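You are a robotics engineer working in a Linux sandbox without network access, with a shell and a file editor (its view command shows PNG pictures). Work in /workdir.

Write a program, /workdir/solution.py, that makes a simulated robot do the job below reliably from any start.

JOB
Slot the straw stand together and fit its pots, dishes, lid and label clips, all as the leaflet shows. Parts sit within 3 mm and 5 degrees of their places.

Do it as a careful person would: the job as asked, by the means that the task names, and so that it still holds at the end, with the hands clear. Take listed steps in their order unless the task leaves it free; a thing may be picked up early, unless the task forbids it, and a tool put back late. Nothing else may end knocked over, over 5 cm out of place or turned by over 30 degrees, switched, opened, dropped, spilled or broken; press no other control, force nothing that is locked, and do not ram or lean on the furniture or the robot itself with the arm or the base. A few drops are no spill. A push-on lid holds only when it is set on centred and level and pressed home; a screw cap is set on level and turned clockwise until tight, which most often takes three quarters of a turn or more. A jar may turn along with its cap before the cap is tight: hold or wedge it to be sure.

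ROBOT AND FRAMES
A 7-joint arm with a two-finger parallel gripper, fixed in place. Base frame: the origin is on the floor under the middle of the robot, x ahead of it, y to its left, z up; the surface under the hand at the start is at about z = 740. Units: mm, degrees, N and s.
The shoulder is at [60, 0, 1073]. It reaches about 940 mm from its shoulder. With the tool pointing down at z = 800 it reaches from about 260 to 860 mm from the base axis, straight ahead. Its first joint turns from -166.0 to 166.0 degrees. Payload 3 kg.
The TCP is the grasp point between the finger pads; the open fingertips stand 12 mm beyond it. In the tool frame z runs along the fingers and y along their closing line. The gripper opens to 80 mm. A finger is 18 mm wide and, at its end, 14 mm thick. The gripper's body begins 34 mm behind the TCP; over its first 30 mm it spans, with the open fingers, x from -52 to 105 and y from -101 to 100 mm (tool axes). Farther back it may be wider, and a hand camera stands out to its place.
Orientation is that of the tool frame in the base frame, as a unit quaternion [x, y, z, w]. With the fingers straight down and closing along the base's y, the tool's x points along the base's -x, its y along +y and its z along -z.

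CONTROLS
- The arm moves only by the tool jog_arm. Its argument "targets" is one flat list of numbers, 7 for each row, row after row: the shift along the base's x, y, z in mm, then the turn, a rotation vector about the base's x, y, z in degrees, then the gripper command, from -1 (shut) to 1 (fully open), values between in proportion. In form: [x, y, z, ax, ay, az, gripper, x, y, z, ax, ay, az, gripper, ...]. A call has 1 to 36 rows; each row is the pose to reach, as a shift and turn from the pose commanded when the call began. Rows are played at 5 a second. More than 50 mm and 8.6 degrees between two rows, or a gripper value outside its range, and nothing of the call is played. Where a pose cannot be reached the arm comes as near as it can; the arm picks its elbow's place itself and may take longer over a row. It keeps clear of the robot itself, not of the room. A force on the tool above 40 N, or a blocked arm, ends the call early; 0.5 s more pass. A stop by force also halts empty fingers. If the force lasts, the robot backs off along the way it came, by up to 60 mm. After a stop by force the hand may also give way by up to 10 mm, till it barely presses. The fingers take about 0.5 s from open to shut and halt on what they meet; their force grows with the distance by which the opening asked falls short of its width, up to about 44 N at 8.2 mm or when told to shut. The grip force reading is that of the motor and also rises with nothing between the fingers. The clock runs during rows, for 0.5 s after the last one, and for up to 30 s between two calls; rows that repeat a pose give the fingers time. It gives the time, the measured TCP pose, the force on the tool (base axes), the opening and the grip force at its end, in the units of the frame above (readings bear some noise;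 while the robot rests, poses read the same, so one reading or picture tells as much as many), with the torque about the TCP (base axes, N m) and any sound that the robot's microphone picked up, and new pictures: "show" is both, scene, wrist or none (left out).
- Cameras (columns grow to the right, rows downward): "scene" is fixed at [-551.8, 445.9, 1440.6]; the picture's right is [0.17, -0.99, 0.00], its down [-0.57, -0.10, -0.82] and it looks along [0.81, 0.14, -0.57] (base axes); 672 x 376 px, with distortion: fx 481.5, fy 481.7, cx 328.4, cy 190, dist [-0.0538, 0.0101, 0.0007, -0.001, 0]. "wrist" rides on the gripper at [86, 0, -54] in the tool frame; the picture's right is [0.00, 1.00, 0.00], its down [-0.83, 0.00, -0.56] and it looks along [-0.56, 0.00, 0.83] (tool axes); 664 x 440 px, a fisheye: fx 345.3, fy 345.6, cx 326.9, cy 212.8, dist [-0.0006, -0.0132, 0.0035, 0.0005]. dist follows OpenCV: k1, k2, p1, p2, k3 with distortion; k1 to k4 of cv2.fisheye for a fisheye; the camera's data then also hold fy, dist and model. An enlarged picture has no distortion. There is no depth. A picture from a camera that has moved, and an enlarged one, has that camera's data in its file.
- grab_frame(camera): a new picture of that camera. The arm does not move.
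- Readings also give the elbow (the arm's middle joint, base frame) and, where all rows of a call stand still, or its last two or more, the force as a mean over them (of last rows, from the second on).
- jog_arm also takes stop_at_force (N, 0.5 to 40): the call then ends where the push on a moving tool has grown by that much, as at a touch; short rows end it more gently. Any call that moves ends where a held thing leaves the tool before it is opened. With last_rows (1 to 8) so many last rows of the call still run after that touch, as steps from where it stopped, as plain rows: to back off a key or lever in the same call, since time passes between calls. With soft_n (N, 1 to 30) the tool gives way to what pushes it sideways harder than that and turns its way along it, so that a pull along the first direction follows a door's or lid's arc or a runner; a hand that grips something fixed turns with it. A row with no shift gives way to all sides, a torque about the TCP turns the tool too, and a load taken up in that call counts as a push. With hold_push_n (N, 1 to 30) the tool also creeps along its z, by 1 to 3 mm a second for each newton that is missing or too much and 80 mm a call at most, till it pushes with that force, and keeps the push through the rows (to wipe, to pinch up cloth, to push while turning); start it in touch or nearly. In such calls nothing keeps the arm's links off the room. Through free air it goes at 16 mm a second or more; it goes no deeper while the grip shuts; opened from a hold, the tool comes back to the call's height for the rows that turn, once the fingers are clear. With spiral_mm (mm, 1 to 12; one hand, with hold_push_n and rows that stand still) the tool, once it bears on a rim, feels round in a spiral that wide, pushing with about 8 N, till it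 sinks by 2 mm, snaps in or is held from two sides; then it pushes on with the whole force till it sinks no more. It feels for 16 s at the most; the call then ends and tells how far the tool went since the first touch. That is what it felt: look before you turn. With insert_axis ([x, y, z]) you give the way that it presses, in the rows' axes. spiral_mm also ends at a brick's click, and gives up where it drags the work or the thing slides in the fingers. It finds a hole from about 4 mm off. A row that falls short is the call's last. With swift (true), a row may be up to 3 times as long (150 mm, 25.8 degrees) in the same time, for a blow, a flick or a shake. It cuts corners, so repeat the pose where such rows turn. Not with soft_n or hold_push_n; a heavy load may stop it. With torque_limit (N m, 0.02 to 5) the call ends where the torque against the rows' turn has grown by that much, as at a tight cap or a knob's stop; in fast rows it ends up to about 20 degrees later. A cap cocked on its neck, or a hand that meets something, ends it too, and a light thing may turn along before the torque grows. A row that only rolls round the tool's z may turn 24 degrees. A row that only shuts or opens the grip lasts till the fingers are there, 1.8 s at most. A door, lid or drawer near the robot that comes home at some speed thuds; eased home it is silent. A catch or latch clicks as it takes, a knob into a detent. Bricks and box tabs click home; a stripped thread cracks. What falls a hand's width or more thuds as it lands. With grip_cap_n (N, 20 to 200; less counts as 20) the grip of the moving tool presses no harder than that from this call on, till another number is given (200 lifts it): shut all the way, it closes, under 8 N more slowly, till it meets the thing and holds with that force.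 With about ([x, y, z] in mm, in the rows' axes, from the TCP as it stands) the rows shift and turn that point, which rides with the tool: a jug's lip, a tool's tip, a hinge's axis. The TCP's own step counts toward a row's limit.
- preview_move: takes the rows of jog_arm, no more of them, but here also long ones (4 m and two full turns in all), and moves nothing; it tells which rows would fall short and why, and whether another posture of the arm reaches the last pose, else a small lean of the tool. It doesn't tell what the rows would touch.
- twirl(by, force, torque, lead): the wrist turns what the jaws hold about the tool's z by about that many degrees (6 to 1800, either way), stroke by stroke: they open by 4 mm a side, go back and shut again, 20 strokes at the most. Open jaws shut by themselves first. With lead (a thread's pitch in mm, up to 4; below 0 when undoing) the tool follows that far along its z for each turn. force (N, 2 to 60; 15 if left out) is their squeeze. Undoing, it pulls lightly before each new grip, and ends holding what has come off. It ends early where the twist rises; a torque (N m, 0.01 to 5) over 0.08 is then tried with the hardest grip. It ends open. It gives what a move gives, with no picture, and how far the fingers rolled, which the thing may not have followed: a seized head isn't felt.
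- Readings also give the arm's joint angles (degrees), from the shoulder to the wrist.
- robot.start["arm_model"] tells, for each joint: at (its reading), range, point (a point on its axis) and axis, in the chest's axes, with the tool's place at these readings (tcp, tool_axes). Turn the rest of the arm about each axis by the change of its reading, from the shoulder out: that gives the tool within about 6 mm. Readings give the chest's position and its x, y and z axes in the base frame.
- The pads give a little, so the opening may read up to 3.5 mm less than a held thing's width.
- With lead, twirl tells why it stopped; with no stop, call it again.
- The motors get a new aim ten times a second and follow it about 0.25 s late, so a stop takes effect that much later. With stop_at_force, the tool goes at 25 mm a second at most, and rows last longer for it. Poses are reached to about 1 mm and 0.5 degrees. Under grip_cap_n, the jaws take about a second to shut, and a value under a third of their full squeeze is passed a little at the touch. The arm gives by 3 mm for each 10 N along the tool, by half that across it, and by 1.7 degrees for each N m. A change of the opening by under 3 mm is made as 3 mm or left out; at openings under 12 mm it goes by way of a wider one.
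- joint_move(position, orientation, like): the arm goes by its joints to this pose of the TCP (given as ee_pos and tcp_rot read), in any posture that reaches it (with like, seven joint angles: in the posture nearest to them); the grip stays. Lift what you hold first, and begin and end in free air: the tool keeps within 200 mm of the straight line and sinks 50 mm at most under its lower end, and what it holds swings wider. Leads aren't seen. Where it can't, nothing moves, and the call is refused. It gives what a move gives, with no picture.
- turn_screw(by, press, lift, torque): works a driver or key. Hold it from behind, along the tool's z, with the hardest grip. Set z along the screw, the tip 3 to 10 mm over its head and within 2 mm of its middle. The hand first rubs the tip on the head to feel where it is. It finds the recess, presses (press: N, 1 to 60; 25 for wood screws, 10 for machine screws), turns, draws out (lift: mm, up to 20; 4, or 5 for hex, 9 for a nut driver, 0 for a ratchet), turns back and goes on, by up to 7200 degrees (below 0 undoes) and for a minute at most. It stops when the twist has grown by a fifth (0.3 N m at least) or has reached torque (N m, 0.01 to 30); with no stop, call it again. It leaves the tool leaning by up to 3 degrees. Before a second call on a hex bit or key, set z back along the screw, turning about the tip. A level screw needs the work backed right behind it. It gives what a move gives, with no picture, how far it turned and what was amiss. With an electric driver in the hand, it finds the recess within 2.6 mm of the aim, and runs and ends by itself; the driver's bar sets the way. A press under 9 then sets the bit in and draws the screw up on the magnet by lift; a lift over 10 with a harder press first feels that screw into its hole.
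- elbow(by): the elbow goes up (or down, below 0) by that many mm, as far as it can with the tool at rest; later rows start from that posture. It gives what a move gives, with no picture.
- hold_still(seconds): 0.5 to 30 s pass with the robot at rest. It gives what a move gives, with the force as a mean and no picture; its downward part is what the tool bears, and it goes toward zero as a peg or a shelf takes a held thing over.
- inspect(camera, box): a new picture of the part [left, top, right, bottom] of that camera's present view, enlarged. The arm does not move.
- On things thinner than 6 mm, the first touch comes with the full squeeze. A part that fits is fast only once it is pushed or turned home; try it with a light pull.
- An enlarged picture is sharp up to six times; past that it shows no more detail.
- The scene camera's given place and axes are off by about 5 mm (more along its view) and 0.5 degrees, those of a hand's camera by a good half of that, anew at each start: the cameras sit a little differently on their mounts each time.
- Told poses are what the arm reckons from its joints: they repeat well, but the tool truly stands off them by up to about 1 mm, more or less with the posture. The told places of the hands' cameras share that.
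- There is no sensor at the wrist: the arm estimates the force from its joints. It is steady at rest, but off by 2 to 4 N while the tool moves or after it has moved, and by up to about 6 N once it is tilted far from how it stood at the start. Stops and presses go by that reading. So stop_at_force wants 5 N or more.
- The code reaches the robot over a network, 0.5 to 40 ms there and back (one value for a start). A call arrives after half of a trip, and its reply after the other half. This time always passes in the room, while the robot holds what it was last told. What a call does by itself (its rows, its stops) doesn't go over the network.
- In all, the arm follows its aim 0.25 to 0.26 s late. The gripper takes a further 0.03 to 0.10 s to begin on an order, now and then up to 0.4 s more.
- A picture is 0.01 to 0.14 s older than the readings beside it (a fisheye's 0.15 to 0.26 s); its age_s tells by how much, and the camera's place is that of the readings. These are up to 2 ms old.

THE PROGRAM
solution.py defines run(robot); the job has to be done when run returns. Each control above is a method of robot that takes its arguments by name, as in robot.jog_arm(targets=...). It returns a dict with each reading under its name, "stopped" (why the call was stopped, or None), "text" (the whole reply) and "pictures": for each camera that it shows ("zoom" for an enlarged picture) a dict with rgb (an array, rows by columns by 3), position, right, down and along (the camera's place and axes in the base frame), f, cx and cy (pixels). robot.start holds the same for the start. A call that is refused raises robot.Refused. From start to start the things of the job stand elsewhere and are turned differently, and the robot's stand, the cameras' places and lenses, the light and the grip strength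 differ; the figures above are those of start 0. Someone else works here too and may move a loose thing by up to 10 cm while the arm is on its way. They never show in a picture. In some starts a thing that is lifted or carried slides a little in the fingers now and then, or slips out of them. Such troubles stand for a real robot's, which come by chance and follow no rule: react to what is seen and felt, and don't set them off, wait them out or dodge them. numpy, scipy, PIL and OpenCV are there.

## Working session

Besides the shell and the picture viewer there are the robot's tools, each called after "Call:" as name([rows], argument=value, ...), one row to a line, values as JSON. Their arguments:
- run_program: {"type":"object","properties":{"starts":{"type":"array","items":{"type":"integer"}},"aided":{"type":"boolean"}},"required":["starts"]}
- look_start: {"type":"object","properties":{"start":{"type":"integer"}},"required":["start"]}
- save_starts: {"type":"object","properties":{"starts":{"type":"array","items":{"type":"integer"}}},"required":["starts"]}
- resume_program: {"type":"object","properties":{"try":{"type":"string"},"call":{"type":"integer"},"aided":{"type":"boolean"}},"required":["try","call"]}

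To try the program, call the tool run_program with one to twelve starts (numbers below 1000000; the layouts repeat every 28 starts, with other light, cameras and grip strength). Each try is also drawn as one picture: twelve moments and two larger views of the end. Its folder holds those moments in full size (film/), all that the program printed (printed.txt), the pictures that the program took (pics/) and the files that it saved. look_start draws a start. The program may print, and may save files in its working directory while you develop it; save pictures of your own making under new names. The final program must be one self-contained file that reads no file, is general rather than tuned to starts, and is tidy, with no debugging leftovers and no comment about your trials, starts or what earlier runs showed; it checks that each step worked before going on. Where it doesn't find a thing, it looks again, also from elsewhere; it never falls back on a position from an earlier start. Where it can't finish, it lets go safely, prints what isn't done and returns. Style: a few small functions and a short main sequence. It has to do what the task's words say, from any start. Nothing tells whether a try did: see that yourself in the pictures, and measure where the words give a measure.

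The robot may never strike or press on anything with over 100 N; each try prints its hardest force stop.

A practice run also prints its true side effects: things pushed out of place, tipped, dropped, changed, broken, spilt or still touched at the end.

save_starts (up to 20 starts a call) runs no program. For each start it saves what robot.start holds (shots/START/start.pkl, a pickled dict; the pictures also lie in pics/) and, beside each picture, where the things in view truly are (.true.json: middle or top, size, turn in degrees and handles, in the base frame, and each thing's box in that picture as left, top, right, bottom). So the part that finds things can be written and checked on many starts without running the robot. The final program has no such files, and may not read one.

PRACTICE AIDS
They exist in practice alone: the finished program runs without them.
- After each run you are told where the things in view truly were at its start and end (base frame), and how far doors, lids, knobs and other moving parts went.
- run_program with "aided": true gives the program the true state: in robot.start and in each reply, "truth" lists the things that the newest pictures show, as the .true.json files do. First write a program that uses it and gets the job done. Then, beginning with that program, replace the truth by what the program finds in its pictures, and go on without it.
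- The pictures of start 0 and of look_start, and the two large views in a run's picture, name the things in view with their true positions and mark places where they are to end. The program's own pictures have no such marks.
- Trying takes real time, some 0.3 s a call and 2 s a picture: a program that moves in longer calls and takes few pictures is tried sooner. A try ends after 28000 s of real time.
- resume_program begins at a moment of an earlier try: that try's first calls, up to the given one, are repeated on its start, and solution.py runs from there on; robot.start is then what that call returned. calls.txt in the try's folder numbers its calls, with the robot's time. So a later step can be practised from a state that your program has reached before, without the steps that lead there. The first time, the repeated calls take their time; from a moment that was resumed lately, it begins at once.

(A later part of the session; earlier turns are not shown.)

```bash
cd /workdir && sed -n 1,420p solution.py
```

```text
"""Builds the straw stand as its leaflet shows.

The wrist camera finds each thing by fitting a model of its edges. A planner picks a grip that
has room both where the part stands and at its seat. The part is measured in the hand, lowered
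in by feel and checked; one that has slipped or been moved is looked for and taken up again.

Units are mm and degrees; poses are 4x4 matrices."""
from collections import namedtuple
from contextlib import contextmanager, suppress
from functools import lru_cache, partial, reduce
from itertools import product

import cv2
import numpy as np
from numpy.linalg import inv, norm
from scipy.spatial import ConvexHull, KDTree
from scipy.spatial.transform import Rotation

TABLE_Z = 740.0
RANDOM = np.random.default_rng(1)


class Mishap(Exception):
    """A step did not go as it should."""


class Lost(Mishap):
    """A thing is not where it was thought to be."""

    def __init__(self, thing, message):
        super().__init__(message)
        self.thing = thing


class Stuck(Mishap):
    """A part lies so that no grip takes it."""


# ---------------------------------------------------------------- poses and shapes

def frame(x=0.0, y=0.0, z=0.0, yaw=0.0, pitch=0.0, roll=0.0):
    pose = np.eye(4)
    pose[:3, :3] = Rotation.from_euler("ZYX", [yaw, pitch, roll], degrees=True).as_matrix()
    pose[:3, 3] = x, y, z
    return pose


def nudge(steps):
    """The pose(s) of a shift and a rotation vector."""
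    rows = np.array(steps, float).reshape(-1, 6)
    poses = np.tile(np.eye(4), (len(rows), 1, 1))
    poses[:, :3, :3] = Rotation.from_rotvec(rows[:, 3:], degrees=True).as_matrix()
    poses[:, :3, 3] = rows[:, :3]
    return poses.reshape(np.shape(steps)[:-1] + (4, 4))


def difference(start, end):
    """The shift and the rotation vector that lead from one pose to another."""
    turn = Rotation.from_matrix(end[:3, :3] @ start[:3, :3].T).as_rotvec(degrees=True)
    return np.r_[end[:3, 3] - start[:3, 3], turn]


def rotate(pose, vectors):
    return vectors @ np.swapaxes(pose[..., :3, :3], -1, -2)


def apply(pose, points):
    return rotate(pose, points) + pose[..., None, :3, 3]


def unit(vectors):
    return vectors / (norm(vectors, axis=-1, keepdims=True) + 1e-12)


def heading(vector):
    return np.degrees(np.arctan2(vector[1], vector[0]))


def box(xs, ys, zs):
    return np.array(list(product(xs, ys, zs)), float)


def slab(outline, half):
    """An outline in x and z, given a thickness in y."""
    return np.array([(x, y, z) for x, z in outline for y in (-half, half)], float)


class Shape:
    """A union of convex solids, with points along its edges; bevel is their radius outside sharp."""

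    def __init__(self, solids, bevel=0.0, sharp=(0, 0), spacing=3.0):
        self.solids, self.corners = solids, np.vstack(solids)
        self.middle = (self.corners.min(0) + self.corners.max(0)) / 2
        self.radius = norm(self.corners - self.middle, axis=1).max()
        hulls = [ConvexHull(solid) for solid in solids]
        faces = [np.unique(hull.equations.round(6), axis=0) for hull in hulls]
        self.planes = np.array([np.resize(f, (max(map(len, faces)), 4)) for f in faces])
        edges = [row for hull in hulls for row in edge_points(hull, spacing)]
        edges += [row for row in edge_points(ConvexHull(self.corners), spacing) if row[2] @ row[3] > 0.85]
        edges = np.array(edges)
        bare = np.all([self.distance(edges[:, 0] + 0.1 * edges[:, k]) > 0.04 for k in (2, 3)], 0)
        self.edges = edges[bare & (self.distance(edges[:, 0]) < 0.1)]
        self.bevel = bevel * (abs(self.edges[:, 0, :2]) >= sharp).any(1, keepdims=True)

    def seen_from(self, eye):
        """The edge points in sight, their directions, and the way out of the outline (0 at a crease)."""
        point, along, first, second = np.swapaxes(self.edges, 0, 1)
        ray, outward = unit(point - eye), unit(first + second)
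        facing = np.array([(first * ray).sum(1), (second * ray).sum(1)]) < 0
        bend = (first * second).sum(1, keepdims=True)
        outline = facing[0] != facing[1]
        keep = (outline | (facing.all(0) & (bend[:, 0] < 0.85))) & (abs((along * ray).sum(1)) < 0.97)
        keep[keep] = ~self.hides(eye, (point + 0.3 * outward)[keep])
        grazing = unit(np.cross(along, ray))
        grazing *= np.sign((grazing * outward).sum(1, keepdims=True)) * outline[:, None]
        rounding = np.where(outline[:, None], grazing, outward) - (first + second) / (1 + bend)
        return np.stack([point + self.bevel * rounding, along, grazing], 1)[keep]

    def distance(self, points):
        """About how far the points are outside the shape."""
        return (self.planes[..., :3] @ points.T + self.planes[..., 3:]).max(1).min(0)

    def hides(self, eye, points):
        """Which points lie behind the shape as seen from the eye."""
        hidden = norm(np.cross(unit(points - eye), self.middle - eye), axis=1) < self.radius
        rays = points[hidden] - eye
        slope = self.planes[..., :3] @ rays.T + 1e-9
        crossing = -(self.planes[..., :3] @ eye + self.planes[..., 3])[..., None] / slope
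        enter = np.where(slope < 0, crossing, 0).max(1)
        leave = np.where(slope > 0, crossing, 1).min(1)
        hidden[hidden] = (enter < np.minimum(leave, 1 - 1 / norm(rays, axis=1))).any(0)
        return hidden


def edge_points(hull, spacing):
    """Yields point, direction and both face normals along the edges of a convex solid."""
    for face, (corners, neighbours) in enumerate(zip(hull.simplices, hull.neighbors)):
        for k, other in enumerate(neighbours):
            first, second = hull.equations[[face, other], :3]
            start, end = hull.points[np.delete(corners, k)]
            if other > face and first @ second < 0.995:
                count = int(norm(end - start) / spacing + 0.3)
                for share in (np.arange(count) + 0.5) / max(count, 1):
                    yield start + share * (end - start), unit(end - start), first, second


@lru_cache(maxsize=None)
def merged(*shapes_and_poses):
    """One shape made of several, each given with its pose as a tuple."""
    return Shape([apply(np.reshape(pose, (4, 4)), solid) for shape, pose in shapes_and_poses for solid in shape.solids])


def base_shape():
    lands = [[(-108, 8), (-108, 18), (-89.7, 18), (-88.3, 16), (-88.3, 8)],
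             [(-79.7, 8), (-79.7, 16), (-78.3, 18), (-5.7, 18), (-4.3, 16), (-4.3, 8)]]
    solids = [slab(land, 67.4) * (side, 1, 1) for land in lands for side in (1, -1)]
    solids += [box((-108, 108), (67.4 * side, 78 * side), (8, 18)) for side in (1, -1)]
    return Shape(solids + [box((-108, 108), (-78, 78), (0, 8))], 1.3, sharp=(100, 72))


def panel_shape():
    teeth = [[(-67, 28), (-67, 44.2), (-65.2, 46), (-60.1, 46), (-58.3, 44.2), (-58.3, 28)],
             [(-49.7, 28), (-49.7, 44.2), (-47.9, 46), (-14.1, 76), (-12.3, 74.2), (-12.3, 28)],
             [(-3.7, 43), (-3.7, 74.2), (-1.9, 76), (47.9, 100), (49.7, 98.2), (49.7, 43)],
             [(58.3, 55), (58.3, 98.2), (60.1, 100), (65.2, 100), (67, 98.2), (67, 55)]]
    steps = [box((x, 67), (-4, 4), zs) for x, zs in ((-67, (0, 28)), (-12.3, (28, 43)), (49.7, (43, 55)))]
    return Shape([slab(tooth, 4) for tooth in teeth] + steps)


def board_shape(height, slot):
    teeth = [slab([(a, slot), (a, 1.8), (a + 1.8, 0), (b - 1.8, 0), (b, 1.8), (b, slot)], 4)
             for a, b in ((-102, -88.3), (-79.7, -4.3), (4.3, 79.7), (88.3, 102))]
    return Shape(teeth + [box((-102, 102), (-4, 4), (slot, height))])


def tub_shape(width, height, radius, bevel):
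    """An open, slightly tapered box with round corners and a wall of 3 mm."""
    def ring(inset, z):
        low = 1 - z / height
        half, round_by = np.array([37 - 1.3 * low, width / 2 - 2.1 * low]) - inset, max(radius - 1.8 * low - inset, 1)
        return np.array([(*(half - round_by) * signs + round_by * np.array([np.cos(angle), np.sin(angle)]), z)
                         for k, signs in enumerate(((1, 1), (-1, 1), (-1, -1), (1, -1)))
                         for angle in np.radians(90 * k + np.arange(0, 91, 30))])
    rings = np.array([ring(inset, z) for inset in (0, 3) for z in (0, height)])
    walls = [rings[:, [k - 1, k]].reshape(-1, 3) for k in range(16)]
    return Shape(walls + [np.vstack([ring(1, 0), ring(1, 3)])], bevel)


def lid_shape():
    circle = [(np.cos(angle), np.sin(angle)) for angle in np.radians(np.arange(0, 360, 22.5))]
    knob = [np.array([(r * c, r * s, z) for z in zs for c, s in circle]) for r, zs in ((7, (12, 20)), (8.6, (20, 29)))]
    return Shape([box((-33, 33), (-13.6, 13.6), (0, 8)), box((-36.8, 36.8), (-18, 18), (8, 12))] + knob, 1.0)


def clip_shape():
    legs = [box((-30.7, 30.7), (4.2 * side, 7.3 * side), (0, 12)) for side in (1, -1)]
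    return Shape(legs + [box((-30.7, 30.7), (-7.3, 7.3), (12, 34))])


def rest_shape():
    bars = [box((33.5 * side, 49.5 * side), ys, (8, 22)) for side in (1, -1)
            for ys in ((-73, -56.5), (-47.5, -4.5), (4.5, 47.5), (56.5, 73))]
    return Shape(bars + [box((-65, 65), (-75, 75), (0, 8))], 0.8)


def leaflet_shape():
    return Shape([slab([(-66, 0), (-64, 0), (66, 265), (68, 265)], 210)], spacing=6.0)


@lru_cache(maxsize=None)
def hand_shape(gap, with_camera=False):
    """The gripper in the tool's frame."""
    finger = [box((-9, 9), (0, 14.5), (-6, 12)),
              np.vstack([box((-9, 9), (7, 15.5), [-6]), box((-10.5, 10.5), (17, 26), [-22])]),
              box((-10.5, 10.5), (11, 26), (-22, -34))]
    body = [box((-21, 21), (-101, 101), (-34, -115)), box((-45, 45), (-45, 45), (-90, -260)),
            box((-52, -29), (-22, 22), (-45, -82))]
    camera = [box((72, 106), (-15, 15), (-48, -85)), box((20, 90), (-6, 6), (-68, -100))]
    fingers = [(solid + (0, gap / 2, 0)) * (1, side, 1) for solid in finger for side in (1, -1)]
    return Shape(fingers + body + camera * with_camera, spacing=4.0)


# ---------------------------------------------------------------- pictures and model fitting

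LENS = frame(86.2, 0, -54.1) @ frame(pitch=-34.2) @ frame(yaw=90)  # the wrist camera in the tool's frame
COLOURS = {  # a stretch of (log red/green, log green/blue), counted from the table's, and its width
    "wood": ((0.10, 0.18), (0.23, 0.43), 0.06), "brown": ((0.20, 0.17), (0.45, 0.55), 0.06),
    "yellow": ((0.18, 0.60), (0.45, 2.60), 0.14), "green": ((-0.25, 0.15), (-1.60, 1.10), 0.16),
    "white": ((0.00, 0.02), (0.04, 0.08), 0.06), "black": ((0.00, -0.06), (0.03, 0.02), 0.08)}


class Thing:
    """A shape with a pose, which is relative to its parent: another thing, or the room."""

    def __init__(self, name, shape=None, colour=None, pose=None, parent=None):
        self.name, self.shape, self.colour, self.pose, self.parent = name, shape, colour, pose, parent

    def world(self, view=None):
        if self is HAND and view:
            return view.hand
        return self.parent.world(view) @ self.pose if self.parent else self.pose

    def attach(self, parent):
        self.pose, self.parent = inv(parent.world()) @ self.world() if parent else self.world(), parent

    def rides_on(self, other):
        return self is other or bool(self.parent and self.parent.rides_on(other))


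HAND = Thing("hand", pose=np.eye(4))
CAMERA = Thing("camera", pose=LENS, parent=HAND)


class View:
    """A picture of the wrist camera, with the hand's pose and shape at that moment."""
    cast = np.zeros(2)

    def __init__(self, picture, gap):
        told = np.eye(4)
        told[:3] = np.array([picture[key] for key in ("right", "down", "along", "position")]).T
        self.hand, self.fingers = told @ inv(LENS), hand_shape(round(gap))
        self.focal = np.array([picture["f"], picture.get("fy", picture["f"])])
        self.centre = np.array([picture["cx"], picture["cy"]])
        self.fisheye = picture["dist"] if picture.get("model") == "fisheye" else None
        self.rgb = cv2.GaussianBlur(picture["rgb"].astype(np.float32), (0, 0), 0.8)

    def project(self, points):
        """Pixels of points given in the camera's frame."""
        if self.fisheye is None:
            return self.centre + self.focal * points[..., :2] / np.maximum(points[..., 2:], 1e-3)
        side = np.hypot(points[..., :1], points[..., 1:2]) + 1e-9
        angle = np.arctan2(side, points[..., 2:])
        bent = angle * np.polyval([*self.fisheye[::-1], 1], angle ** 2)
        return self.centre + self.focal * points[..., :2] * bent / side

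    def placing(self, thing):
        """The thing's pose in the camera's frame."""
        return inv(CAMERA.world(self)) @ thing.world(self)

    def inside(self, pixels, margin=3):
        height, width = self.rgb.shape[:2]
        return (pixels >= margin).all(-1) & (pixels < (width - margin, height - margin)).all(-1)

    def clear(self, pixels, margin):
        """Whether the pixels are in the part of the picture that the hand leaves free."""
        return self.inside(pixels, margin) & (pixels[..., 1] < self.project(np.array([0, 0.4, 1]))[1] - margin)

    def shows(self, placings, shape, margin=20):
        return self.clear(self.project(apply(placings, shape.middle[None]))[..., 0, :], margin)

    def hidden(self, points, things):
        """Which points, given in the camera's frame, lie behind the hand or one of the things."""
        hidden = np.zeros(len(points), bool)
        for shape, thing in [(self.fingers, HAND)] + [(t.shape, t) for t in things]:
            back = inv(self.placing(thing))
            hidden |= shape.hides(back[:3, 3], apply(back, points))
        return hidden


def sample(image, pixels):
    flat = pixels.astype(np.float32).reshape(len(pixels), -1, 2)
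    found = cv2.remap(image, flat, None, cv2.INTER_LINEAR)
    return found.reshape(*pixels.shape[:-1], -1)


def chroma(rgb):
    return -np.diff(np.log(rgb + 3))


def likeness(rgb, colour):
    """From 0 to 1, how much the pixels are of this colour."""
    start, end, width = COLOURS[colour]
    offset, stretch = chroma(rgb) - View.cast - start, np.subtract(end, start)
    offset -= np.clip(offset @ stretch / (stretch @ stretch), 0, 1)[..., None] * stretch
    return 1 / (1 + (norm(offset, axis=-1) / width) ** 4)


def visible_edges(view, thing, things):
    """The thing's edges that the view should show, in the thing's frame."""
    placing = view.placing(thing)
    edges = thing.shape.seen_from(inv(placing)[:3, 3])
    edges = edges[view.inside(view.project(apply(placing, edges[:, 0])), 6)]
    return edges[~view.hidden(apply(placing, edges[:, 0] + edges[:, 2] / 2), [t for t in things if t is not thing])]


class Trace:
    """The picture's edges, up to span pixels to either side of each point of a thing's edges."""

    def __init__(self, view, thing, edges, span):
        self.view, self.thing, self.points = view, thing, edges[:, 0]
        placing = view.placing(thing)
        seen, along, out = apply(placing, edges[:, 0]), rotate(placing, edges[:, 1]), rotate(placing, edges[:, 2])
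        self.outline, self.pixels = out.any(1), view.project(seen)
        tangents = unit(view.project(seen + along) - self.pixels)
        across = view.project(seen + np.where(self.outline[:, None], out, unit(np.cross(seen, along)))) - self.pixels
        scale = (across * tangents[:, ::-1] * (1, -1)).sum(1, keepdims=True)
        self.normals, self.scale = tangents[:, ::-1] * (1, -1) * np.sign(scale), abs(scale[:, 0])
        steps = np.arange(-span - 3, span + 4)
        lines = self.pixels[:, None] + steps[:, None] * self.normals[:, None]
        profile = np.mean([sample(view.rgb, lines + k * tangents[:, None]) for k in (-2, 0, 2)], 0)
        slope = norm(np.gradient(profile, axis=1), axis=2) / (profile.mean(2) + 25)
        left, here, right = slope[:, 2:-4], slope[:, 3:-3], slope[:, 4:-2]
        alike = likeness(profile, thing.colour)
        inner, outer = np.maximum(alike[:, :-6], alike[:, 1:-5]), alike[:, 6:]
        colour = np.where(self.outline[:, None], 0.15 + 0.85 * inner * (1 - 0.4 * outer), 0.15 + 0.35 * inner)
        self.strength = (here >= left) * (here > right) * (here > 0.012) * here / (here + 0.03) * colour
        self.offsets = steps[3:-3] + 0.5 * (left - right) / np.minimum(left - 2 * here + right, -1e-9)

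    def shifts(self):
        """How many pixels each point has moved across its edge since the trace was taken."""
        pixels = self.view.project(apply(self.view.placing(self.thing), self.points))
        return ((pixels - self.pixels) * self.normals).sum(1)


def survey_edges(shown, views, things, span, place, size):
    """Traces the edges of the shown things, and finds how they move with each of the size steps of place."""
    edges = [(view, thing, visible_edges(view, thing, things)) for view in views for thing in shown]
    traces = [Trace(*edge, span) for edge in edges if len(edge[2])]
    if not traces:
        raise Lost(shown[0], f"the {shown[0].name} is out of sight")
    slopes = []
    for step in 0.01 * np.eye(size + 1, size):
        place(step)
        slopes.append(np.concatenate([trace.shifts() for trace in traces]) / 0.01)
    return [np.transpose(slopes[:-1])] + [np.concatenate([getattr(trace, name) for trace in traces])
                                          for name in ("scale", "outline", "strength", "offsets")]


def fit(shown, freedom, views, things, reaches=(2, 1, 0.5, 0.4)):
    """Adjusts poses until the edges of the shown things lie on the nearest ones in the views.

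    freedom maps a thing to (pivot, spread): it may shift and turn about the pivot, a frame of
    its own, by about spread. Returns the share of the expected outline that was seen."""
    starts, steps = {thing: thing.pose for thing in freedom}, np.zeros(6 * len(freedom))

    def place(change):
        for (thing, (pivot, spread)), step in zip(freedom.items(), (steps + change).reshape(-1, 6)):
            thing.pose = starts[thing] @ pivot @ nudge(step * spread) @ inv(pivot)

    for reach in reaches:
        slopes, scale, outline, strength, offsets = survey_edges(shown, views, things, int(6 + 8 * reach), place, len(steps))
        merit = strength * np.exp(-0.5 * (offsets / np.maximum(reach * scale, 1.5)[:, None]) ** 2)
        found, target = merit.max(1) > 0.04, offsets[np.arange(len(merit)), merit.argmax(1)]
        noise, change = np.hypot(0.15 * scale, 0.4), np.zeros_like(steps)
        for _ in range(6):
            miss = (slopes @ change - target) / np.maximum(0.6 * reach * scale, 1.5 * noise)
            weighted = slopes.T * found * (0.4 + 0.6 * outline) / (3 * noise * (1 + miss ** 2)) ** 2
            change = np.linalg.solve(weighted @ slopes + np.eye(len(steps)), weighted @ target - steps)
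        place(change)
        steps += change
    return float((found * outline * (abs(slopes @ change - target) < 3 * noise)).sum() / max(outline.sum(), 20))


def support(thing, views, things):
    """By how many points the thing's edges that the views bear out outweigh those that are missing."""
    traces = [Trace(view, thing, edges, 6) for view in views if len(edges := visible_edges(view, thing, things))]
    total = 0.0
    for trace in traces:
        near = abs(trace.offsets) < 2.5 * np.hypot(0.15 * trace.scale, 0.4)[:, None]
        found = (near * trace.strength).max(1) > 0.04
        total += np.where(found, 1, np.where(trace.outline, -2, -0.5)).sum()
    return total


def leap(shown, thing, pivot, spread, views, things):
    """Tries many poses of a thing within spread; takes one, and says so, if clearly more edges bear it out."""
    start, span = thing.pose, 100

    def place(step):
        thing.pose = start @ pivot @ nudge(step * spread) @ inv(pivot)

    slopes, scale, _, strength, _ = survey_edges(shown, views, things, span, place, 6)
    some = slice(None, None, len(scale) // 500 + 1)
    slopes, scale, strength = slopes[some], scale[some], strength[some]
    along_axes = np.kron(np.linspace(-7, 7, 141)[:, None], np.eye(6))
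    trials = np.vstack([along_axes, RANDOM.normal(size=(3000, 6)) * RANDOM.uniform(0.2, 1.3, (3000, 1))])
    for width, count in ((1.2, 40), (0.8, 20), (0.5, 10), (0.35, 5), (0.35, 1)):
        sigma, widened = np.maximum(width * scale, 1.2)[:, None], np.zeros_like(strength)
        for k in range(-12, 13):
            widened = np.maximum(widened, np.roll(strength, k, 1) * np.exp(-0.5 * (k / sigma) ** 2))
```

Call:
run_program(starts=[5013,5044,5075,5106,5137,5168,5199,5230,5261,5291], aided=false)

```text
start 5013: the program ran to its end; ended at 769 s after 422 calls; force stops 2, the hardest at 44 N; side effects: none; picture: runs/039_start5013/film.png
truly, at the start (base frame, mm): stand base middle [548.0, 436.0, 749.0], turned -43.0 degrees; cross panel middle [365.0, 700.0, 798.0], turned -23.0 degrees; low slotted board middle [677.0, 196.0, 766.0], turned -35.0 degrees; cross panel middle [413.0, 679.0, 798.0], turned -23.0 degrees; medium slotted board middle [707.0, 239.0, 781.0], turned -35.0 degrees; cross panel middle [461.0, 659.0, 798.0], turned -23.0 degrees; tall slotted board middle [737.0, 281.0, 808.0], turned -35.0 degrees; green straw pot middle [295.0, 519.0, 790.0], turned -55.0 degrees; sugar dish middle [722.0, 474.0, 763.0], turned -95.0 degrees; green label clip middle [239.0, 606.0, 757.0], turned -154.0 degrees; yellow straw pot middle [301.0, 824.0, 790.0], turned -102.0 degrees; sugar dish middle [364.0, 384.0, 763.0], turned 173.0 degrees; yellow label clip middle [209.0, 685.0, 757.0], turned 62.0 degrees; dish lid middle [436.0, 330.0, 754.0], turned 65.0 degrees; board rest middle [707.0, 239.0, 751.0], turned -35.0 degrees
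truly, at the end (base frame, mm): stand base middle [546.0, 433.0, 749.0], turned -43.0 degrees; cross panel middle [546.0, 433.0, 798.0], turned -43.0 degrees; low slotted board middle [509.0, 394.0, 776.0], turned -43.0 degrees; cross panel middle [484.0, 491.0, 798.0], turned -43.0 degrees; medium slotted board middle [540.0, 427.0, 791.0], turned -43.0 degrees; cross panel middle [607.0, 376.0, 798.0], turned -43.0 degrees; tall slotted board middle [583.0, 473.0, 818.0], turned -43.0 degrees; green straw pot middle [531.0, 480.0, 808.0], turned 137.0 degrees; sugar dish middle [494.0, 440.0, 781.0], turned -44.0 degrees; green label clip middle [553.0, 501.0, 883.0], turned 136.0 degrees; yellow straw pot middle [593.0, 421.0, 808.0], turned -43.0 degrees; sugar dish middle [554.0, 382.0, 781.0], turned 137.0 degrees; yellow label clip middle [614.0, 443.0, 883.0], turned -43.0 degrees; dish lid middle [494.0, 440.0, 811.0], turned 137.0 degrees; board rest middle [707.0, 238.0, 751.0], turned -35.0 degrees; panel rest middle [413.0, 679.0, 751.0], turned 67.0 degrees
lid: it does not go in
The stand is built.

start 5044: the program ran to its end; ended at 707 s after 368 calls; force stops 0; side effects: none; picture: runs/039_start5044/film.png
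truly, at the start (base frame, mm): stand base middle [534.0, 453.0, 749.0], turned -92.0 degrees; cross panel middle [291.0, 646.0, 798.0], turned -43.0 degrees; low slotted board middle [719.0, 241.0, 766.0], turned -61.0 degrees; cross panel middle [329.0, 610.0, 798.0], turned -43.0 degrees; medium slotted board middle [765.0, 266.0, 781.0], turned -61.0 degrees; cross panel middle [367.0, 575.0, 798.0], turned -43.0 degrees; tall slotted board middle [810.0, 291.0, 808.0], turned -61.0 degrees; green straw pot middle [187.0, 666.0, 790.0], turned -28.0 degrees; sugar dish middle [477.0, 241.0, 763.0], turned -174.0 degrees; green label clip middle [282.0, 497.0, 757.0], turned -63.0 degrees; yellow straw pot middle [380.0, 342.0, 790.0], turned -142.0 degrees; sugar dish middle [674.0, 80.0, 763.0], turned 37.0 degrees; yellow label clip middle [290.0, 384.0, 757.0], turned -72.0 degrees; dish lid middle [616.0, 177.0, 754.0], turned -9.0 degrees; panel rest middle [329.0, 610.0, 751.0], turned 47.0 degrees
truly, at the end (base frame, mm): stand base middle [530.0, 454.0, 749.0], turned -92.0 degrees; cross panel middle [531.0, 454.0, 798.0], turned -92.0 degrees; low slotted board middle [477.0, 456.0, 776.0], turned -92.0 degrees; cross panel middle [533.0, 538.0, 798.0], turned -92.0 degrees; medium slotted board middle [523.0, 454.0, 791.0], turned -92.0 degrees; cross panel middle [528.0, 370.0, 798.0], turned -92.0 degrees; tall slotted board middle [585.0, 452.0, 818.0], turned 89.0 degrees; green straw pot middle [554.0, 495.0, 808.0], turned -91.0 degrees; sugar dish middle [497.0, 413.0, 781.0], turned 88.0 degrees; green label clip middle [586.0, 495.0, 883.0], turned -91.0 degrees; yellow straw pot middle [551.0, 411.0, 808.0], turned 88.0 degrees;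 sugar dish middle [500.0, 497.0, 781.0], turned -92.0 degrees; yellow label clip middle [584.0, 411.0, 883.0], turned -92.0 degrees; dish lid middle [501.0, 497.0, 811.0], turned -92.0 degrees; board rest middle [765.0, 266.0, 751.0], turned -61.0 degrees; panel rest middle [329.0, 610.0, 751.0], turned 47.0 degrees
yellow pot: it is not where it was
The stand is built.

start 5075: the program ran to its end; ended at 850 s after 447 calls; force stops 0; side effects: none; picture: runs/039_start5075/film.png
truly, at the start (base frame, mm): stand base middle [598.0, 344.0, 749.0], turned 139.0 degrees; cross panel middle [389.0, 537.0, 798.0], turned -42.0 degrees; low slotted board middle [744.0, 96.0, 766.0], turned -52.0 degrees; cross panel middle [427.0, 502.0, 798.0], turned -42.0 degrees; medium slotted board middle [785.0, 129.0, 781.0], turned -52.0 degrees; cross panel middle [466.0, 467.0, 798.0], turned -42.0 degrees; tall slotted board middle [825.0, 161.0, 808.0], turned -52.0 degrees; green straw pot middle [266.0, 471.0, 790.0], turned -87.0 degrees; sugar dish middle [451.0, 252.0, 763.0], turned -137.0 degrees; green label clip middle [574.0, 568.0, 757.0], turned -29.0 degrees; yellow straw pot middle [453.0, 653.0, 790.0], turned -139.0 degrees; sugar dish middle [845.0, 428.0, 763.0], turned -34.0 degrees; yellow label clip middle [387.0, 352.0, 757.0], turned -11.0 degrees; dish lid middle [568.0, 186.0, 754.0], turned 144.0 degrees; panel rest middle [427.0, 502.0, 751.0], turned 48.0 degrees
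truly, at the end (base frame, mm): stand base middle [595.0, 342.0, 749.0], turned 138.0 degrees; cross panel middle [595.0, 342.0, 798.0], turned -42.0 degrees; low slotted board middle [559.0, 302.0, 776.0], turned -42.0 degrees; cross panel middle [532.0, 398.0, 798.0], turned -42.0 degrees; medium slotted board middle [590.0, 336.0, 791.0], turned -42.0 degrees; cross panel middle [657.0, 286.0, 798.0], turned -42.0 degrees; tall slotted board middle [631.0, 382.0, 818.0], turned -42.0 degrees; green straw pot middle [578.0, 387.0, 808.0], turned -42.0 degrees; sugar dish middle [543.0, 347.0, 781.0], turned 139.0 degrees; green label clip middle [600.0, 410.0, 883.0], turned 138.0 degrees; yellow straw pot middle [641.0, 332.0, 808.0], turned 138.0 degrees; sugar dish middle [606.0, 291.0, 781.0], turned -41.0 degrees; yellow label clip middle [662.0, 354.0, 883.0], turned 138.0 degrees; dish lid middle [542.0, 347.0, 811.0], turned 139.0 degrees; panel rest middle [427.0, 503.0, 751.0], turned 47.0 degrees; board rest middle [785.0, 129.0, 751.0], turned -52.0 degrees
panel: stopped in row 12: the held thing left the tool; the commanded pose is now the measured one
The stand is built.

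start 5106: the program ran to its end; ended at 849 s after 417 calls; force stops 0; side effects: none; picture: runs/039_start5106/film.png
truly, at the start (base frame, mm): stand base middle [631.0, 355.0, 749.0], turned -46.0 degrees; cross panel middle [449.0, 565.0, 798.0], turned -50.0 degrees; low slotted board middle [749.0, 48.0, 766.0], turned -39.0 degrees; cross panel middle [483.0, 525.0, 798.0], turned -50.0 degrees; medium slotted board middle [782.0, 88.0, 781.0], turned -39.0 degrees; cross panel middle [516.0, 486.0, 798.0], turned -50.0 degrees; tall slotted board middle [815.0, 129.0, 808.0], turned -39.0 degrees; green straw pot middle [369.0, 389.0, 790.0], turned 153.0 degrees; sugar dish middle [607.0, 176.0, 763.0], turned 93.0 degrees; green label clip middle [492.0, 313.0, 757.0], turned -172.0 degrees; yellow straw pot middle [357.0, 605.0, 790.0], turned 81.0 degrees; sugar dish middle [732.0, 467.0, 763.0], turned -68.0 degrees; yellow label clip middle [331.0, 698.0, 757.0], turned -116.0 degrees; dish lid middle [652.0, 529.0, 754.0], turned -24.0 degrees; panel rest middle [483.0, 525.0, 751.0], turned 40.0 degrees
truly, at the end (base frame, mm): stand base middle [628.0, 351.0, 749.0], turned -46.0 degrees; cross panel middle [628.0, 352.0, 798.0], turned 134.0 degrees; low slotted board middle [667.0, 389.0, 776.0], turned 134.0 degrees; cross panel middle [687.0, 291.0, 798.0], turned 134.0 degrees; medium slotted board middle [634.0, 357.0, 791.0], turned 134.0 degrees; cross panel middle [570.0, 412.0, 798.0], turned 134.0 degrees; tall slotted board middle [590.0, 314.0, 818.0], turned 134.0 degrees; green straw pot middle [642.0, 305.0, 808.0], turned 134.0 degrees; sugar dish middle [681.0, 342.0, 781.0], turned -46.0 degrees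; green label clip middle [619.0, 284.0, 883.0], turned 134.0 degrees; yellow straw pot middle [583.0, 366.0, 808.0], turned 134.0 degrees; sugar dish middle [622.0, 404.0, 781.0], turned 133.0 degrees; yellow label clip middle [561.0, 345.0, 883.0], turned -46.0 degrees; dish lid middle [681.0, 343.0, 811.0], turned -46.0 degrees; panel rest middle [483.0, 525.0, 751.0], turned 40.0 degrees
medium board: stopped in row 4: the held thing left the tool; the commanded pose is now the measured one
The stand is built.

start 5137: the program ran to its end; ended at 657 s after 343 calls; force stops 0; side effects: none; picture: runs/039_start5137/film.png
truly, at the start (base frame, mm): stand base middle [634.0, 315.0, 749.0], turned -151.0 degrees; cross panel middle [377.0, 500.0, 798.0], turned -45.0 degrees; low slotted board middle [717.0, 39.0, 766.0], turned -77.0 degrees; cross panel middle [414.0, 463.0, 798.0], turned -45.0 degrees; medium slotted board middle [768.0, 51.0, 781.0], turned -77.0 degrees; cross panel middle [451.0, 426.0, 798.0], turned -45.0 degrees; tall slotted board middle [819.0, 63.0, 808.0], turned -77.0 degrees; green straw pot middle [409.0, 259.0, 790.0], turned 115.0 degrees; sugar dish middle [496.0, 384.0, 763.0], turned 34.0 degrees; green label clip middle [582.0, 477.0, 757.0], turned -138.0 degrees; yellow straw pot middle [258.0, 436.0, 790.0], turned -120.0 degrees; sugar dish middle [584.0, 104.0, 763.0], turned -121.0 degrees; yellow label clip middle [364.0, 349.0, 757.0], turned -20.0 degrees; dish lid middle [497.0, 178.0, 754.0], turned -58.0 degrees; board rest middle [768.0, 51.0, 751.0], turned -77.0 degrees
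truly, at the end (base frame, mm): stand base middle [633.0, 318.0, 749.0], turned -151.0 degrees; cross panel middle [633.0, 318.0, 798.0], turned 29.0 degrees; low slotted board middle [659.0, 271.0, 776.0], turned 29.0 degrees; cross panel middle [560.0, 277.0, 798.0], turned 29.0 degrees; medium slotted board middle [637.0, 311.0, 791.0], turned 29.0 degrees; cross panel middle [706.0, 359.0, 798.0], turned 29.0 degrees; tall slotted board middle [606.0, 365.0, 818.0], turned 29.0 degrees; green straw pot middle [585.0, 317.0, 808.0], turned 29.0 degrees; sugar dish middle [611.0, 271.0, 781.0], turned -151.0 degrees; green label clip middle [570.0, 345.0, 883.0], turned -151.0 degrees; yellow straw pot middle [658.0, 358.0, 808.0], turned 29.0 degrees; sugar dish middle [685.0, 311.0, 781.0], turned 30.0 degrees; yellow label clip middle [643.0, 386.0, 883.0], turned -151.0 degrees; dish lid middle [611.0, 271.0, 811.0], turned 29.0 degrees; leaflet middle [623.0, 705.0, 873.0], turned -38.0 degrees; panel rest middle [414.0, 463.0, 751.0], turned 45.0 degrees
The stand is built.

start 5168: the program ran to its end; ended at 592 s after 327 calls; force stops 0; side effects: none; picture: runs/039_start5168/film.png
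truly, at the start (base frame, mm): stand base middle [478.0, 458.0, 749.0], turned 35.0 degrees; cross panel middle [277.0, 613.0, 798.0], turned -28.0 degrees; low slotted board middle [681.0, 216.0, 766.0], turned -16.0 degrees; cross panel middle [324.0, 589.0, 798.0], turned -28.0 degrees; medium slotted board middle [696.0, 265.0, 781.0], turned -16.0 degrees; cross panel middle [370.0, 565.0, 798.0], turned -28.0 degrees; tall slotted board middle [710.0, 315.0, 808.0], turned -16.0 degrees; green straw pot middle [246.0, 448.0, 790.0], turned -85.0 degrees; sugar dish middle [415.0, 223.0, 763.0], turned -95.0 degrees; green label clip middle [241.0, 701.0, 757.0], turned 152.0 degrees; yellow straw pot middle [147.0, 524.0, 790.0], turned -72.0 degrees; sugar dish middle [581.0, 40.0, 763.0], turned 134.0 degrees; yellow label clip middle [53.0, 613.0, 757.0], turned -156.0 degrees; dish lid middle [329.0, 361.0, 754.0], turned -14.0 degrees
truly, at the end (base frame, mm): stand base middle [481.0, 455.0, 749.0], turned 35.0 degrees; cross panel middle [481.0, 455.0, 798.0], turned 35.0 degrees; low slotted board middle [512.0, 411.0, 776.0], turned 35.0 degrees; cross panel middle [412.0, 406.0, 798.0], turned 35.0 degrees; medium slotted board middle [485.0, 448.0, 791.0], turned 35.0 degrees; cross panel middle [549.0, 504.0, 798.0], turned 35.0 degrees; tall slotted board middle [450.0, 499.0, 818.0], turned 35.0 degrees; green straw pot middle [433.0, 449.0, 808.0], turned -145.0 degrees; sugar dish middle [533.0, 453.0, 781.0], turned -145.0 degrees; green label clip middle [416.0, 476.0, 883.0], turned -145.0 degrees; yellow straw pot middle [502.0, 497.0, 808.0], turned 35.0 degrees; sugar dish middle [464.0, 405.0, 781.0], turned -145.0 degrees; yellow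 label clip middle [484.0, 524.0, 883.0], turned -145.0 degrees; dish lid middle [464.0, 406.0, 811.0], turned 36.0 degrees; panel rest middle [323.0, 589.0, 751.0], turned 62.0 degrees; leaflet middle [453.0, 885.0, 873.0], turned -33.0 degrees
The stand is built.

start 5199: the program ran to its end; ended at 755 s after 402 calls; force stops 0; side effects: none; picture: runs/039_start5199/film.png
truly, at the start (base frame, mm): stand base middle [497.0, 429.0, 749.0], turned -62.0 degrees; cross panel middle [281.0, 678.0, 798.0], turned -46.0 degrees; low slotted board middle [644.0, 225.0, 766.0], turned -45.0 degrees; cross panel middle [317.0, 641.0, 798.0], turned -46.0 degrees; medium slotted board middle [681.0, 262.0, 781.0], turned -45.0 degrees; cross panel middle [353.0, 604.0, 798.0], turned -46.0 degrees; tall slotted board middle [717.0, 299.0, 808.0], turned -45.0 degrees; green straw pot middle [263.0, 446.0, 790.0], turned 51.0 degrees; sugar dish middle [815.0, 419.0, 763.0], turned -162.0 degrees; green label clip middle [278.0, 794.0, 757.0], turned -48.0 degrees; yellow straw pot middle [154.0, 591.0, 790.0], turned -9.0 degrees; sugar dish middle [596.0, 151.0, 763.0], turned -147.0 degrees; yellow label clip middle [393.0, 707.0, 757.0], turned 153.0 degrees; dish lid middle [379.0, 296.0, 754.0], turned 33.0 degrees; panel rest middle [317.0, 641.0, 751.0], turned 44.0 degrees
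truly, at the end (base frame, mm): stand base middle [492.0, 428.0, 749.0], turned -63.0 degrees; cross panel middle [492.0, 428.0, 798.0], turned -63.0 degrees; low slotted board middle [444.0, 403.0, 776.0], turned -63.0 degrees; cross panel middle [454.0, 503.0, 798.0], turned -63.0 degrees; medium slotted board middle [485.0, 424.0, 791.0], turned -63.0 degrees; cross panel middle [530.0, 353.0, 798.0], turned -63.0 degrees; tall slotted board middle [541.0, 452.0, 818.0], turned -63.0 degrees; green straw pot middle [493.0, 476.0, 808.0], turned 117.0 degrees; sugar dish middle [484.0, 376.0, 781.0], turned -63.0 degrees; green label clip middle [522.0, 489.0, 883.0], turned -63.0 degrees; yellow straw pot middle [532.0, 401.0, 808.0], turned 117.0 degrees; sugar dish middle [446.0, 450.0, 781.0], turned -63.0 degrees; yellow label clip middle [559.0, 415.0, 883.0], turned 117.0 degrees; dish lid middle [446.0, 450.0, 811.0], turned -63.0 degrees; board rest middle [681.0, 262.0, 751.0], turned -45.0 degrees; panel rest middle [317.0, 641.0, 751.0], turned 44.0 degrees
medium board: it is not home
The stand is built.

start 5230: the program ran to its end; ended at 661 s after 349 calls; force stops 0; side effects: none; picture: runs/039_start5230/film.png
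truly, at the start (base frame, mm): stand base middle [503.0, 326.0, 749.0], turned -50.0 degrees; cross panel middle [352.0, 576.0, 798.0], turned -43.0 degrees; low slotted board middle [673.0, 74.0, 766.0], turned -29.0 degrees; cross panel middle [390.0, 541.0, 798.0], turned -43.0 degrees; medium slotted board middle [698.0, 119.0, 781.0], turned -29.0 degrees; cross panel middle [428.0, 505.0, 798.0], turned -43.0 degrees; tall slotted board middle [723.0, 164.0, 808.0], turned -29.0 degrees; green straw pot middle [377.0, 241.0, 790.0], turned 146.0 degrees; sugar dish middle [514.0, 97.0, 763.0], turned 148.0 degrees; green label clip middle [177.0, 478.0, 757.0], turned -31.0 degrees; yellow straw pot middle [248.0, 413.0, 790.0], turned 4.0 degrees; sugar dish middle [607.0, -4.0, 763.0], turned -24.0 degrees; yellow label clip middle [336.0, 697.0, 757.0], turned 19.0 degrees; dish lid middle [581.0, 502.0, 754.0], turned -176.0 degrees; panel rest middle [390.0, 541.0, 751.0], turned 47.0 degrees
truly, at the end (base frame, mm): stand base middle [499.0, 322.0, 749.0], turned -50.0 degrees; cross panel middle [499.0, 322.0, 798.0], turned 130.0 degrees; low slotted board middle [541.0, 357.0, 776.0], turned -50.0 degrees; cross panel middle [553.0, 258.0, 798.0], turned 130.0 degrees; medium slotted board middle [505.0, 327.0, 791.0], turned 130.0 degrees; cross panel middle [445.0, 386.0, 798.0], turned 130.0 degrees; tall slotted board middle [458.0, 287.0, 818.0], turned 130.0 degrees; green straw pot middle [509.0, 275.0, 808.0], turned -50.0 degrees; sugar dish middle [496.0, 374.0, 781.0], turned -50.0 degrees; green label clip middle [486.0, 254.0, 883.0], turned 130.0 degrees; yellow straw pot middle [455.0, 339.0, 808.0], turned 130.0 degrees; sugar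 dish middle [550.0, 309.0, 781.0], turned -50.0 degrees; yellow label clip middle [432.0, 319.0, 883.0], turned -50.0 degrees; dish lid middle [550.0, 310.0, 811.0], turned -50.0 degrees; panel rest middle [390.0, 541.0, 751.0], turned 47.0 degrees
The stand is built.

start 5261: the program ran to its end; ended at 811 s after 421 calls; force stops 0; side effects: none; picture: runs/039_start5261/film.png
truly, at the start (base frame, mm): stand base middle [435.0, 460.0, 749.0], turned -51.0 degrees; cross panel middle [239.0, 699.0, 798.0], turned -43.0 degrees; low slotted board middle [666.0, 301.0, 766.0], turned -59.0 degrees; cross panel middle [277.0, 663.0, 798.0], turned -43.0 degrees; medium slotted board middle [710.0, 327.0, 781.0], turned -59.0 degrees; cross panel middle [315.0, 628.0, 798.0], turned -43.0 degrees; tall slotted board middle [755.0, 354.0, 808.0], turned -59.0 degrees; green straw pot middle [318.0, 802.0, 790.0], turned 137.0 degrees; sugar dish middle [522.0, 587.0, 763.0], turned 155.0 degrees; green label clip middle [64.0, 656.0, 757.0], turned -165.0 degrees; yellow straw pot middle [147.0, 610.0, 790.0], turned 94.0 degrees; sugar dish middle [549.0, 280.0, 763.0], turned -166.0 degrees; yellow label clip middle [102.0, 731.0, 757.0], turned 43.0 degrees; dish lid middle [278.0, 434.0, 754.0], turned -45.0 degrees; board rest middle [710.0, 327.0, 751.0], turned -59.0 degrees
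truly, at the end (base frame, mm): stand base middle [432.0, 458.0, 749.0], turned -51.0 degrees; cross panel middle [433.0, 458.0, 798.0], turned -51.0 degrees; low slotted board middle [390.0, 425.0, 776.0], turned 129.0 degrees; cross panel middle [380.0, 524.0, 798.0], turned -51.0 degrees; medium slotted board middle [426.0, 453.0, 791.0], turned -51.0 degrees; cross panel middle [485.0, 393.0, 798.0], turned -51.0 degrees; tall slotted board middle [475.0, 492.0, 818.0], turned -51.0 degrees; green straw pot middle [424.0, 505.0, 808.0], turned 129.0 degrees; sugar dish middle [435.0, 405.0, 781.0], turned -51.0 degrees; green label clip middle [448.0, 526.0, 883.0], turned -51.0 degrees; yellow straw pot middle [477.0, 440.0, 808.0], turned 129.0 degrees; sugar dish middle [382.0, 472.0, 781.0], turned -51.0 degrees; yellow label clip middle [501.0, 459.0, 883.0], turned -51.0 degrees; dish lid middle [383.0, 472.0, 811.0], turned 129.0 degrees; board rest middle [711.0, 328.0, 751.0], turned -59.0 degrees; panel rest middle [277.0, 663.0, 751.0], turned 47.0 degrees
low board: stopped in row 4: the held thing left the tool; the commanded pose is now the measured one
lid: stopped in row 5: the held thing left the tool; the commanded pose is now the measured one
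The stand is built.

start 5291: the program ran to its end; ended at 722 s after 358 calls; force stops 0; side effects: none; picture: runs/039_start5291/film.png
truly, at the start (base frame, mm): stand base middle [481.0, 573.0, 749.0], turned -145.0 degrees; cross panel middle [252.0, 703.0, 798.0], turned -49.0 degrees; low slotted board middle [580.0, 326.0, 766.0], turned -29.0 degrees; cross panel middle [286.0, 663.0, 798.0], turned -49.0 degrees; medium slotted board middle [605.0, 371.0, 781.0], turned -29.0 degrees; cross panel middle [320.0, 624.0, 798.0], turned -49.0 degrees; tall slotted board middle [631.0, 417.0, 808.0], turned -29.0 degrees; green straw pot middle [179.0, 591.0, 790.0], turned -46.0 degrees; sugar dish middle [440.0, 281.0, 763.0], turned 21.0 degrees; green label clip middle [78.0, 677.0, 757.0], turned 41.0 degrees; yellow straw pot middle [-52.0, 799.0, 790.0], turned 9.0 degrees; sugar dish middle [297.0, 449.0, 763.0], turned 130.0 degrees; yellow label clip middle [399.0, 725.0, 757.0], turned 78.0 degrees; dish lid middle [399.0, 396.0, 754.0], turned -77.0 degrees; panel rest middle [286.0, 663.0, 751.0], turned 41.0 degrees
truly, at the end (base frame, mm): stand base middle [485.0, 569.0, 749.0], turned -145.0 degrees; cross panel middle [485.0, 569.0, 798.0], turned -145.0 degrees; low slotted board middle [454.0, 613.0, 776.0], turned 35.0 degrees; cross panel middle [554.0, 617.0, 798.0], turned -145.0 degrees; medium slotted board middle [481.0, 575.0, 791.0], turned -145.0 degrees; cross panel middle [416.0, 521.0, 798.0], turned -145.0 degrees; tall slotted board middle [516.0, 525.0, 818.0], turned -145.0 degrees; green straw pot middle [533.0, 574.0, 808.0], turned 34.0 degrees; sugar dish middle [501.0, 618.0,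 781.0], turned 35.0 degrees; green label clip middle [551.0, 549.0, 883.0], turned -145.0 degrees; yellow straw pot middle [464.0, 526.0, 808.0], turned 35.0 degrees; sugar dish middle [433.0, 571.0, 781.0], turned 35.0 degrees; yellow label clip middle [481.0, 501.0, 883.0], turned -145.0 degrees; dish lid middle [500.0, 619.0, 811.0], turned 35.0 degrees; board rest middle [605.0, 371.0, 751.0], turned -29.0 degrees; panel rest middle [286.0, 663.0, 751.0], turned 41.0 degrees
The stand is built.
```

```bash
cd /workdir && cp solution.py /tmp/solution_039.py && cat tools/judge.py; ls runs/039_start5013 | head -20; cat tools/pm.py | head -30
```

```text
def judge(things):
    """things: (name, centre, yaw, tilt). Offsets of each part from its place, in the frame of the true base."""
    places = {'cross panel': [(x, 0, 798) for x in (0, -84, 84)], 'tall slotted board': [(0, 54, 818)], 'medium slotted board': [(0, -8, 791)],
              'low slotted board': [(0, -54, 776)], 'green straw pot': [(-42, 23, 808)], 'yellow straw pot': [(42, 23, 808)],
              'sugar dish': [(-42, -31, 781), (42, -31, 781)], 'dish lid': [(-42, -31, 810.5)], 'green label clip': [(-42, 54, 883)], 'yellow label clip': [(42, 54, 883)]}
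    base = [t for t in things if t[0] == 'stand base']
    if not base: return 'NO BASE'
    best = None
    for flip in (0, 180):
        a = np.radians(base[0][2] + flip); R = np.array([[np.cos(a), np.sin(a), 0], [-np.sin(a), np.cos(a), 0], [0, 0, 1]]); rows = []
        for name, centre, yaw, tilt in things:
            if name in places:
                local = R @ (np.array(centre) - [*base[0][1][:2], 0]); off = min((local - p for p in places[name]), key=np.linalg.norm)
                rows.append((round(float(np.linalg.norm(off)), 1), name, off.round(1).tolist(), abs((yaw - base[0][2] + 90) % 180 - 90), tilt))
        if best is None or sum(r[0] for r in rows) < sum(r[0] for r in best): best = rows
    worst = max(best)
    return 'listed %d/13 worst %.1f mm (%s %s) turn %.0f tilt %.0f' % (len(best), worst[0], worst[1], worst[2], max(r[3] for r in best), max(r[4] for r in best))
calls.txt
film
film.png
pics
printed.txt
solution.py
import cv2, numpy as np, glob, sys
def pm(run,names,out,w=4,size=380):
    ims=[]
    for n in names:
        f=glob.glob(f'/workdir/runs/{run}/pics/{n:03d}_*.png')[0]
        im=cv2.imread(f); s=size/max(im.shape[:2]); im=cv2.resize(im,None,fx=s,fy=s,interpolation=cv2.INTER_AREA)
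        t=np.zeros((size,size,3),np.uint8); t[:im.shape[0],:im.shape[1]]=im
        cv2.putText(t,str(n),(4,18),0,0.6,(0,0,255),2); ims.append(t)
    while len(ims)%w: ims.append(ims[0]*0)
    cv2.imwrite(out,np.vstack([np.hstack(ims[i:i+w]) for i in range(0,len(ims),w)]))
if __name__=='__main__': pm(sys.argv[1],[int(a) for a in sys.argv[3:]],sys.argv[2])
```

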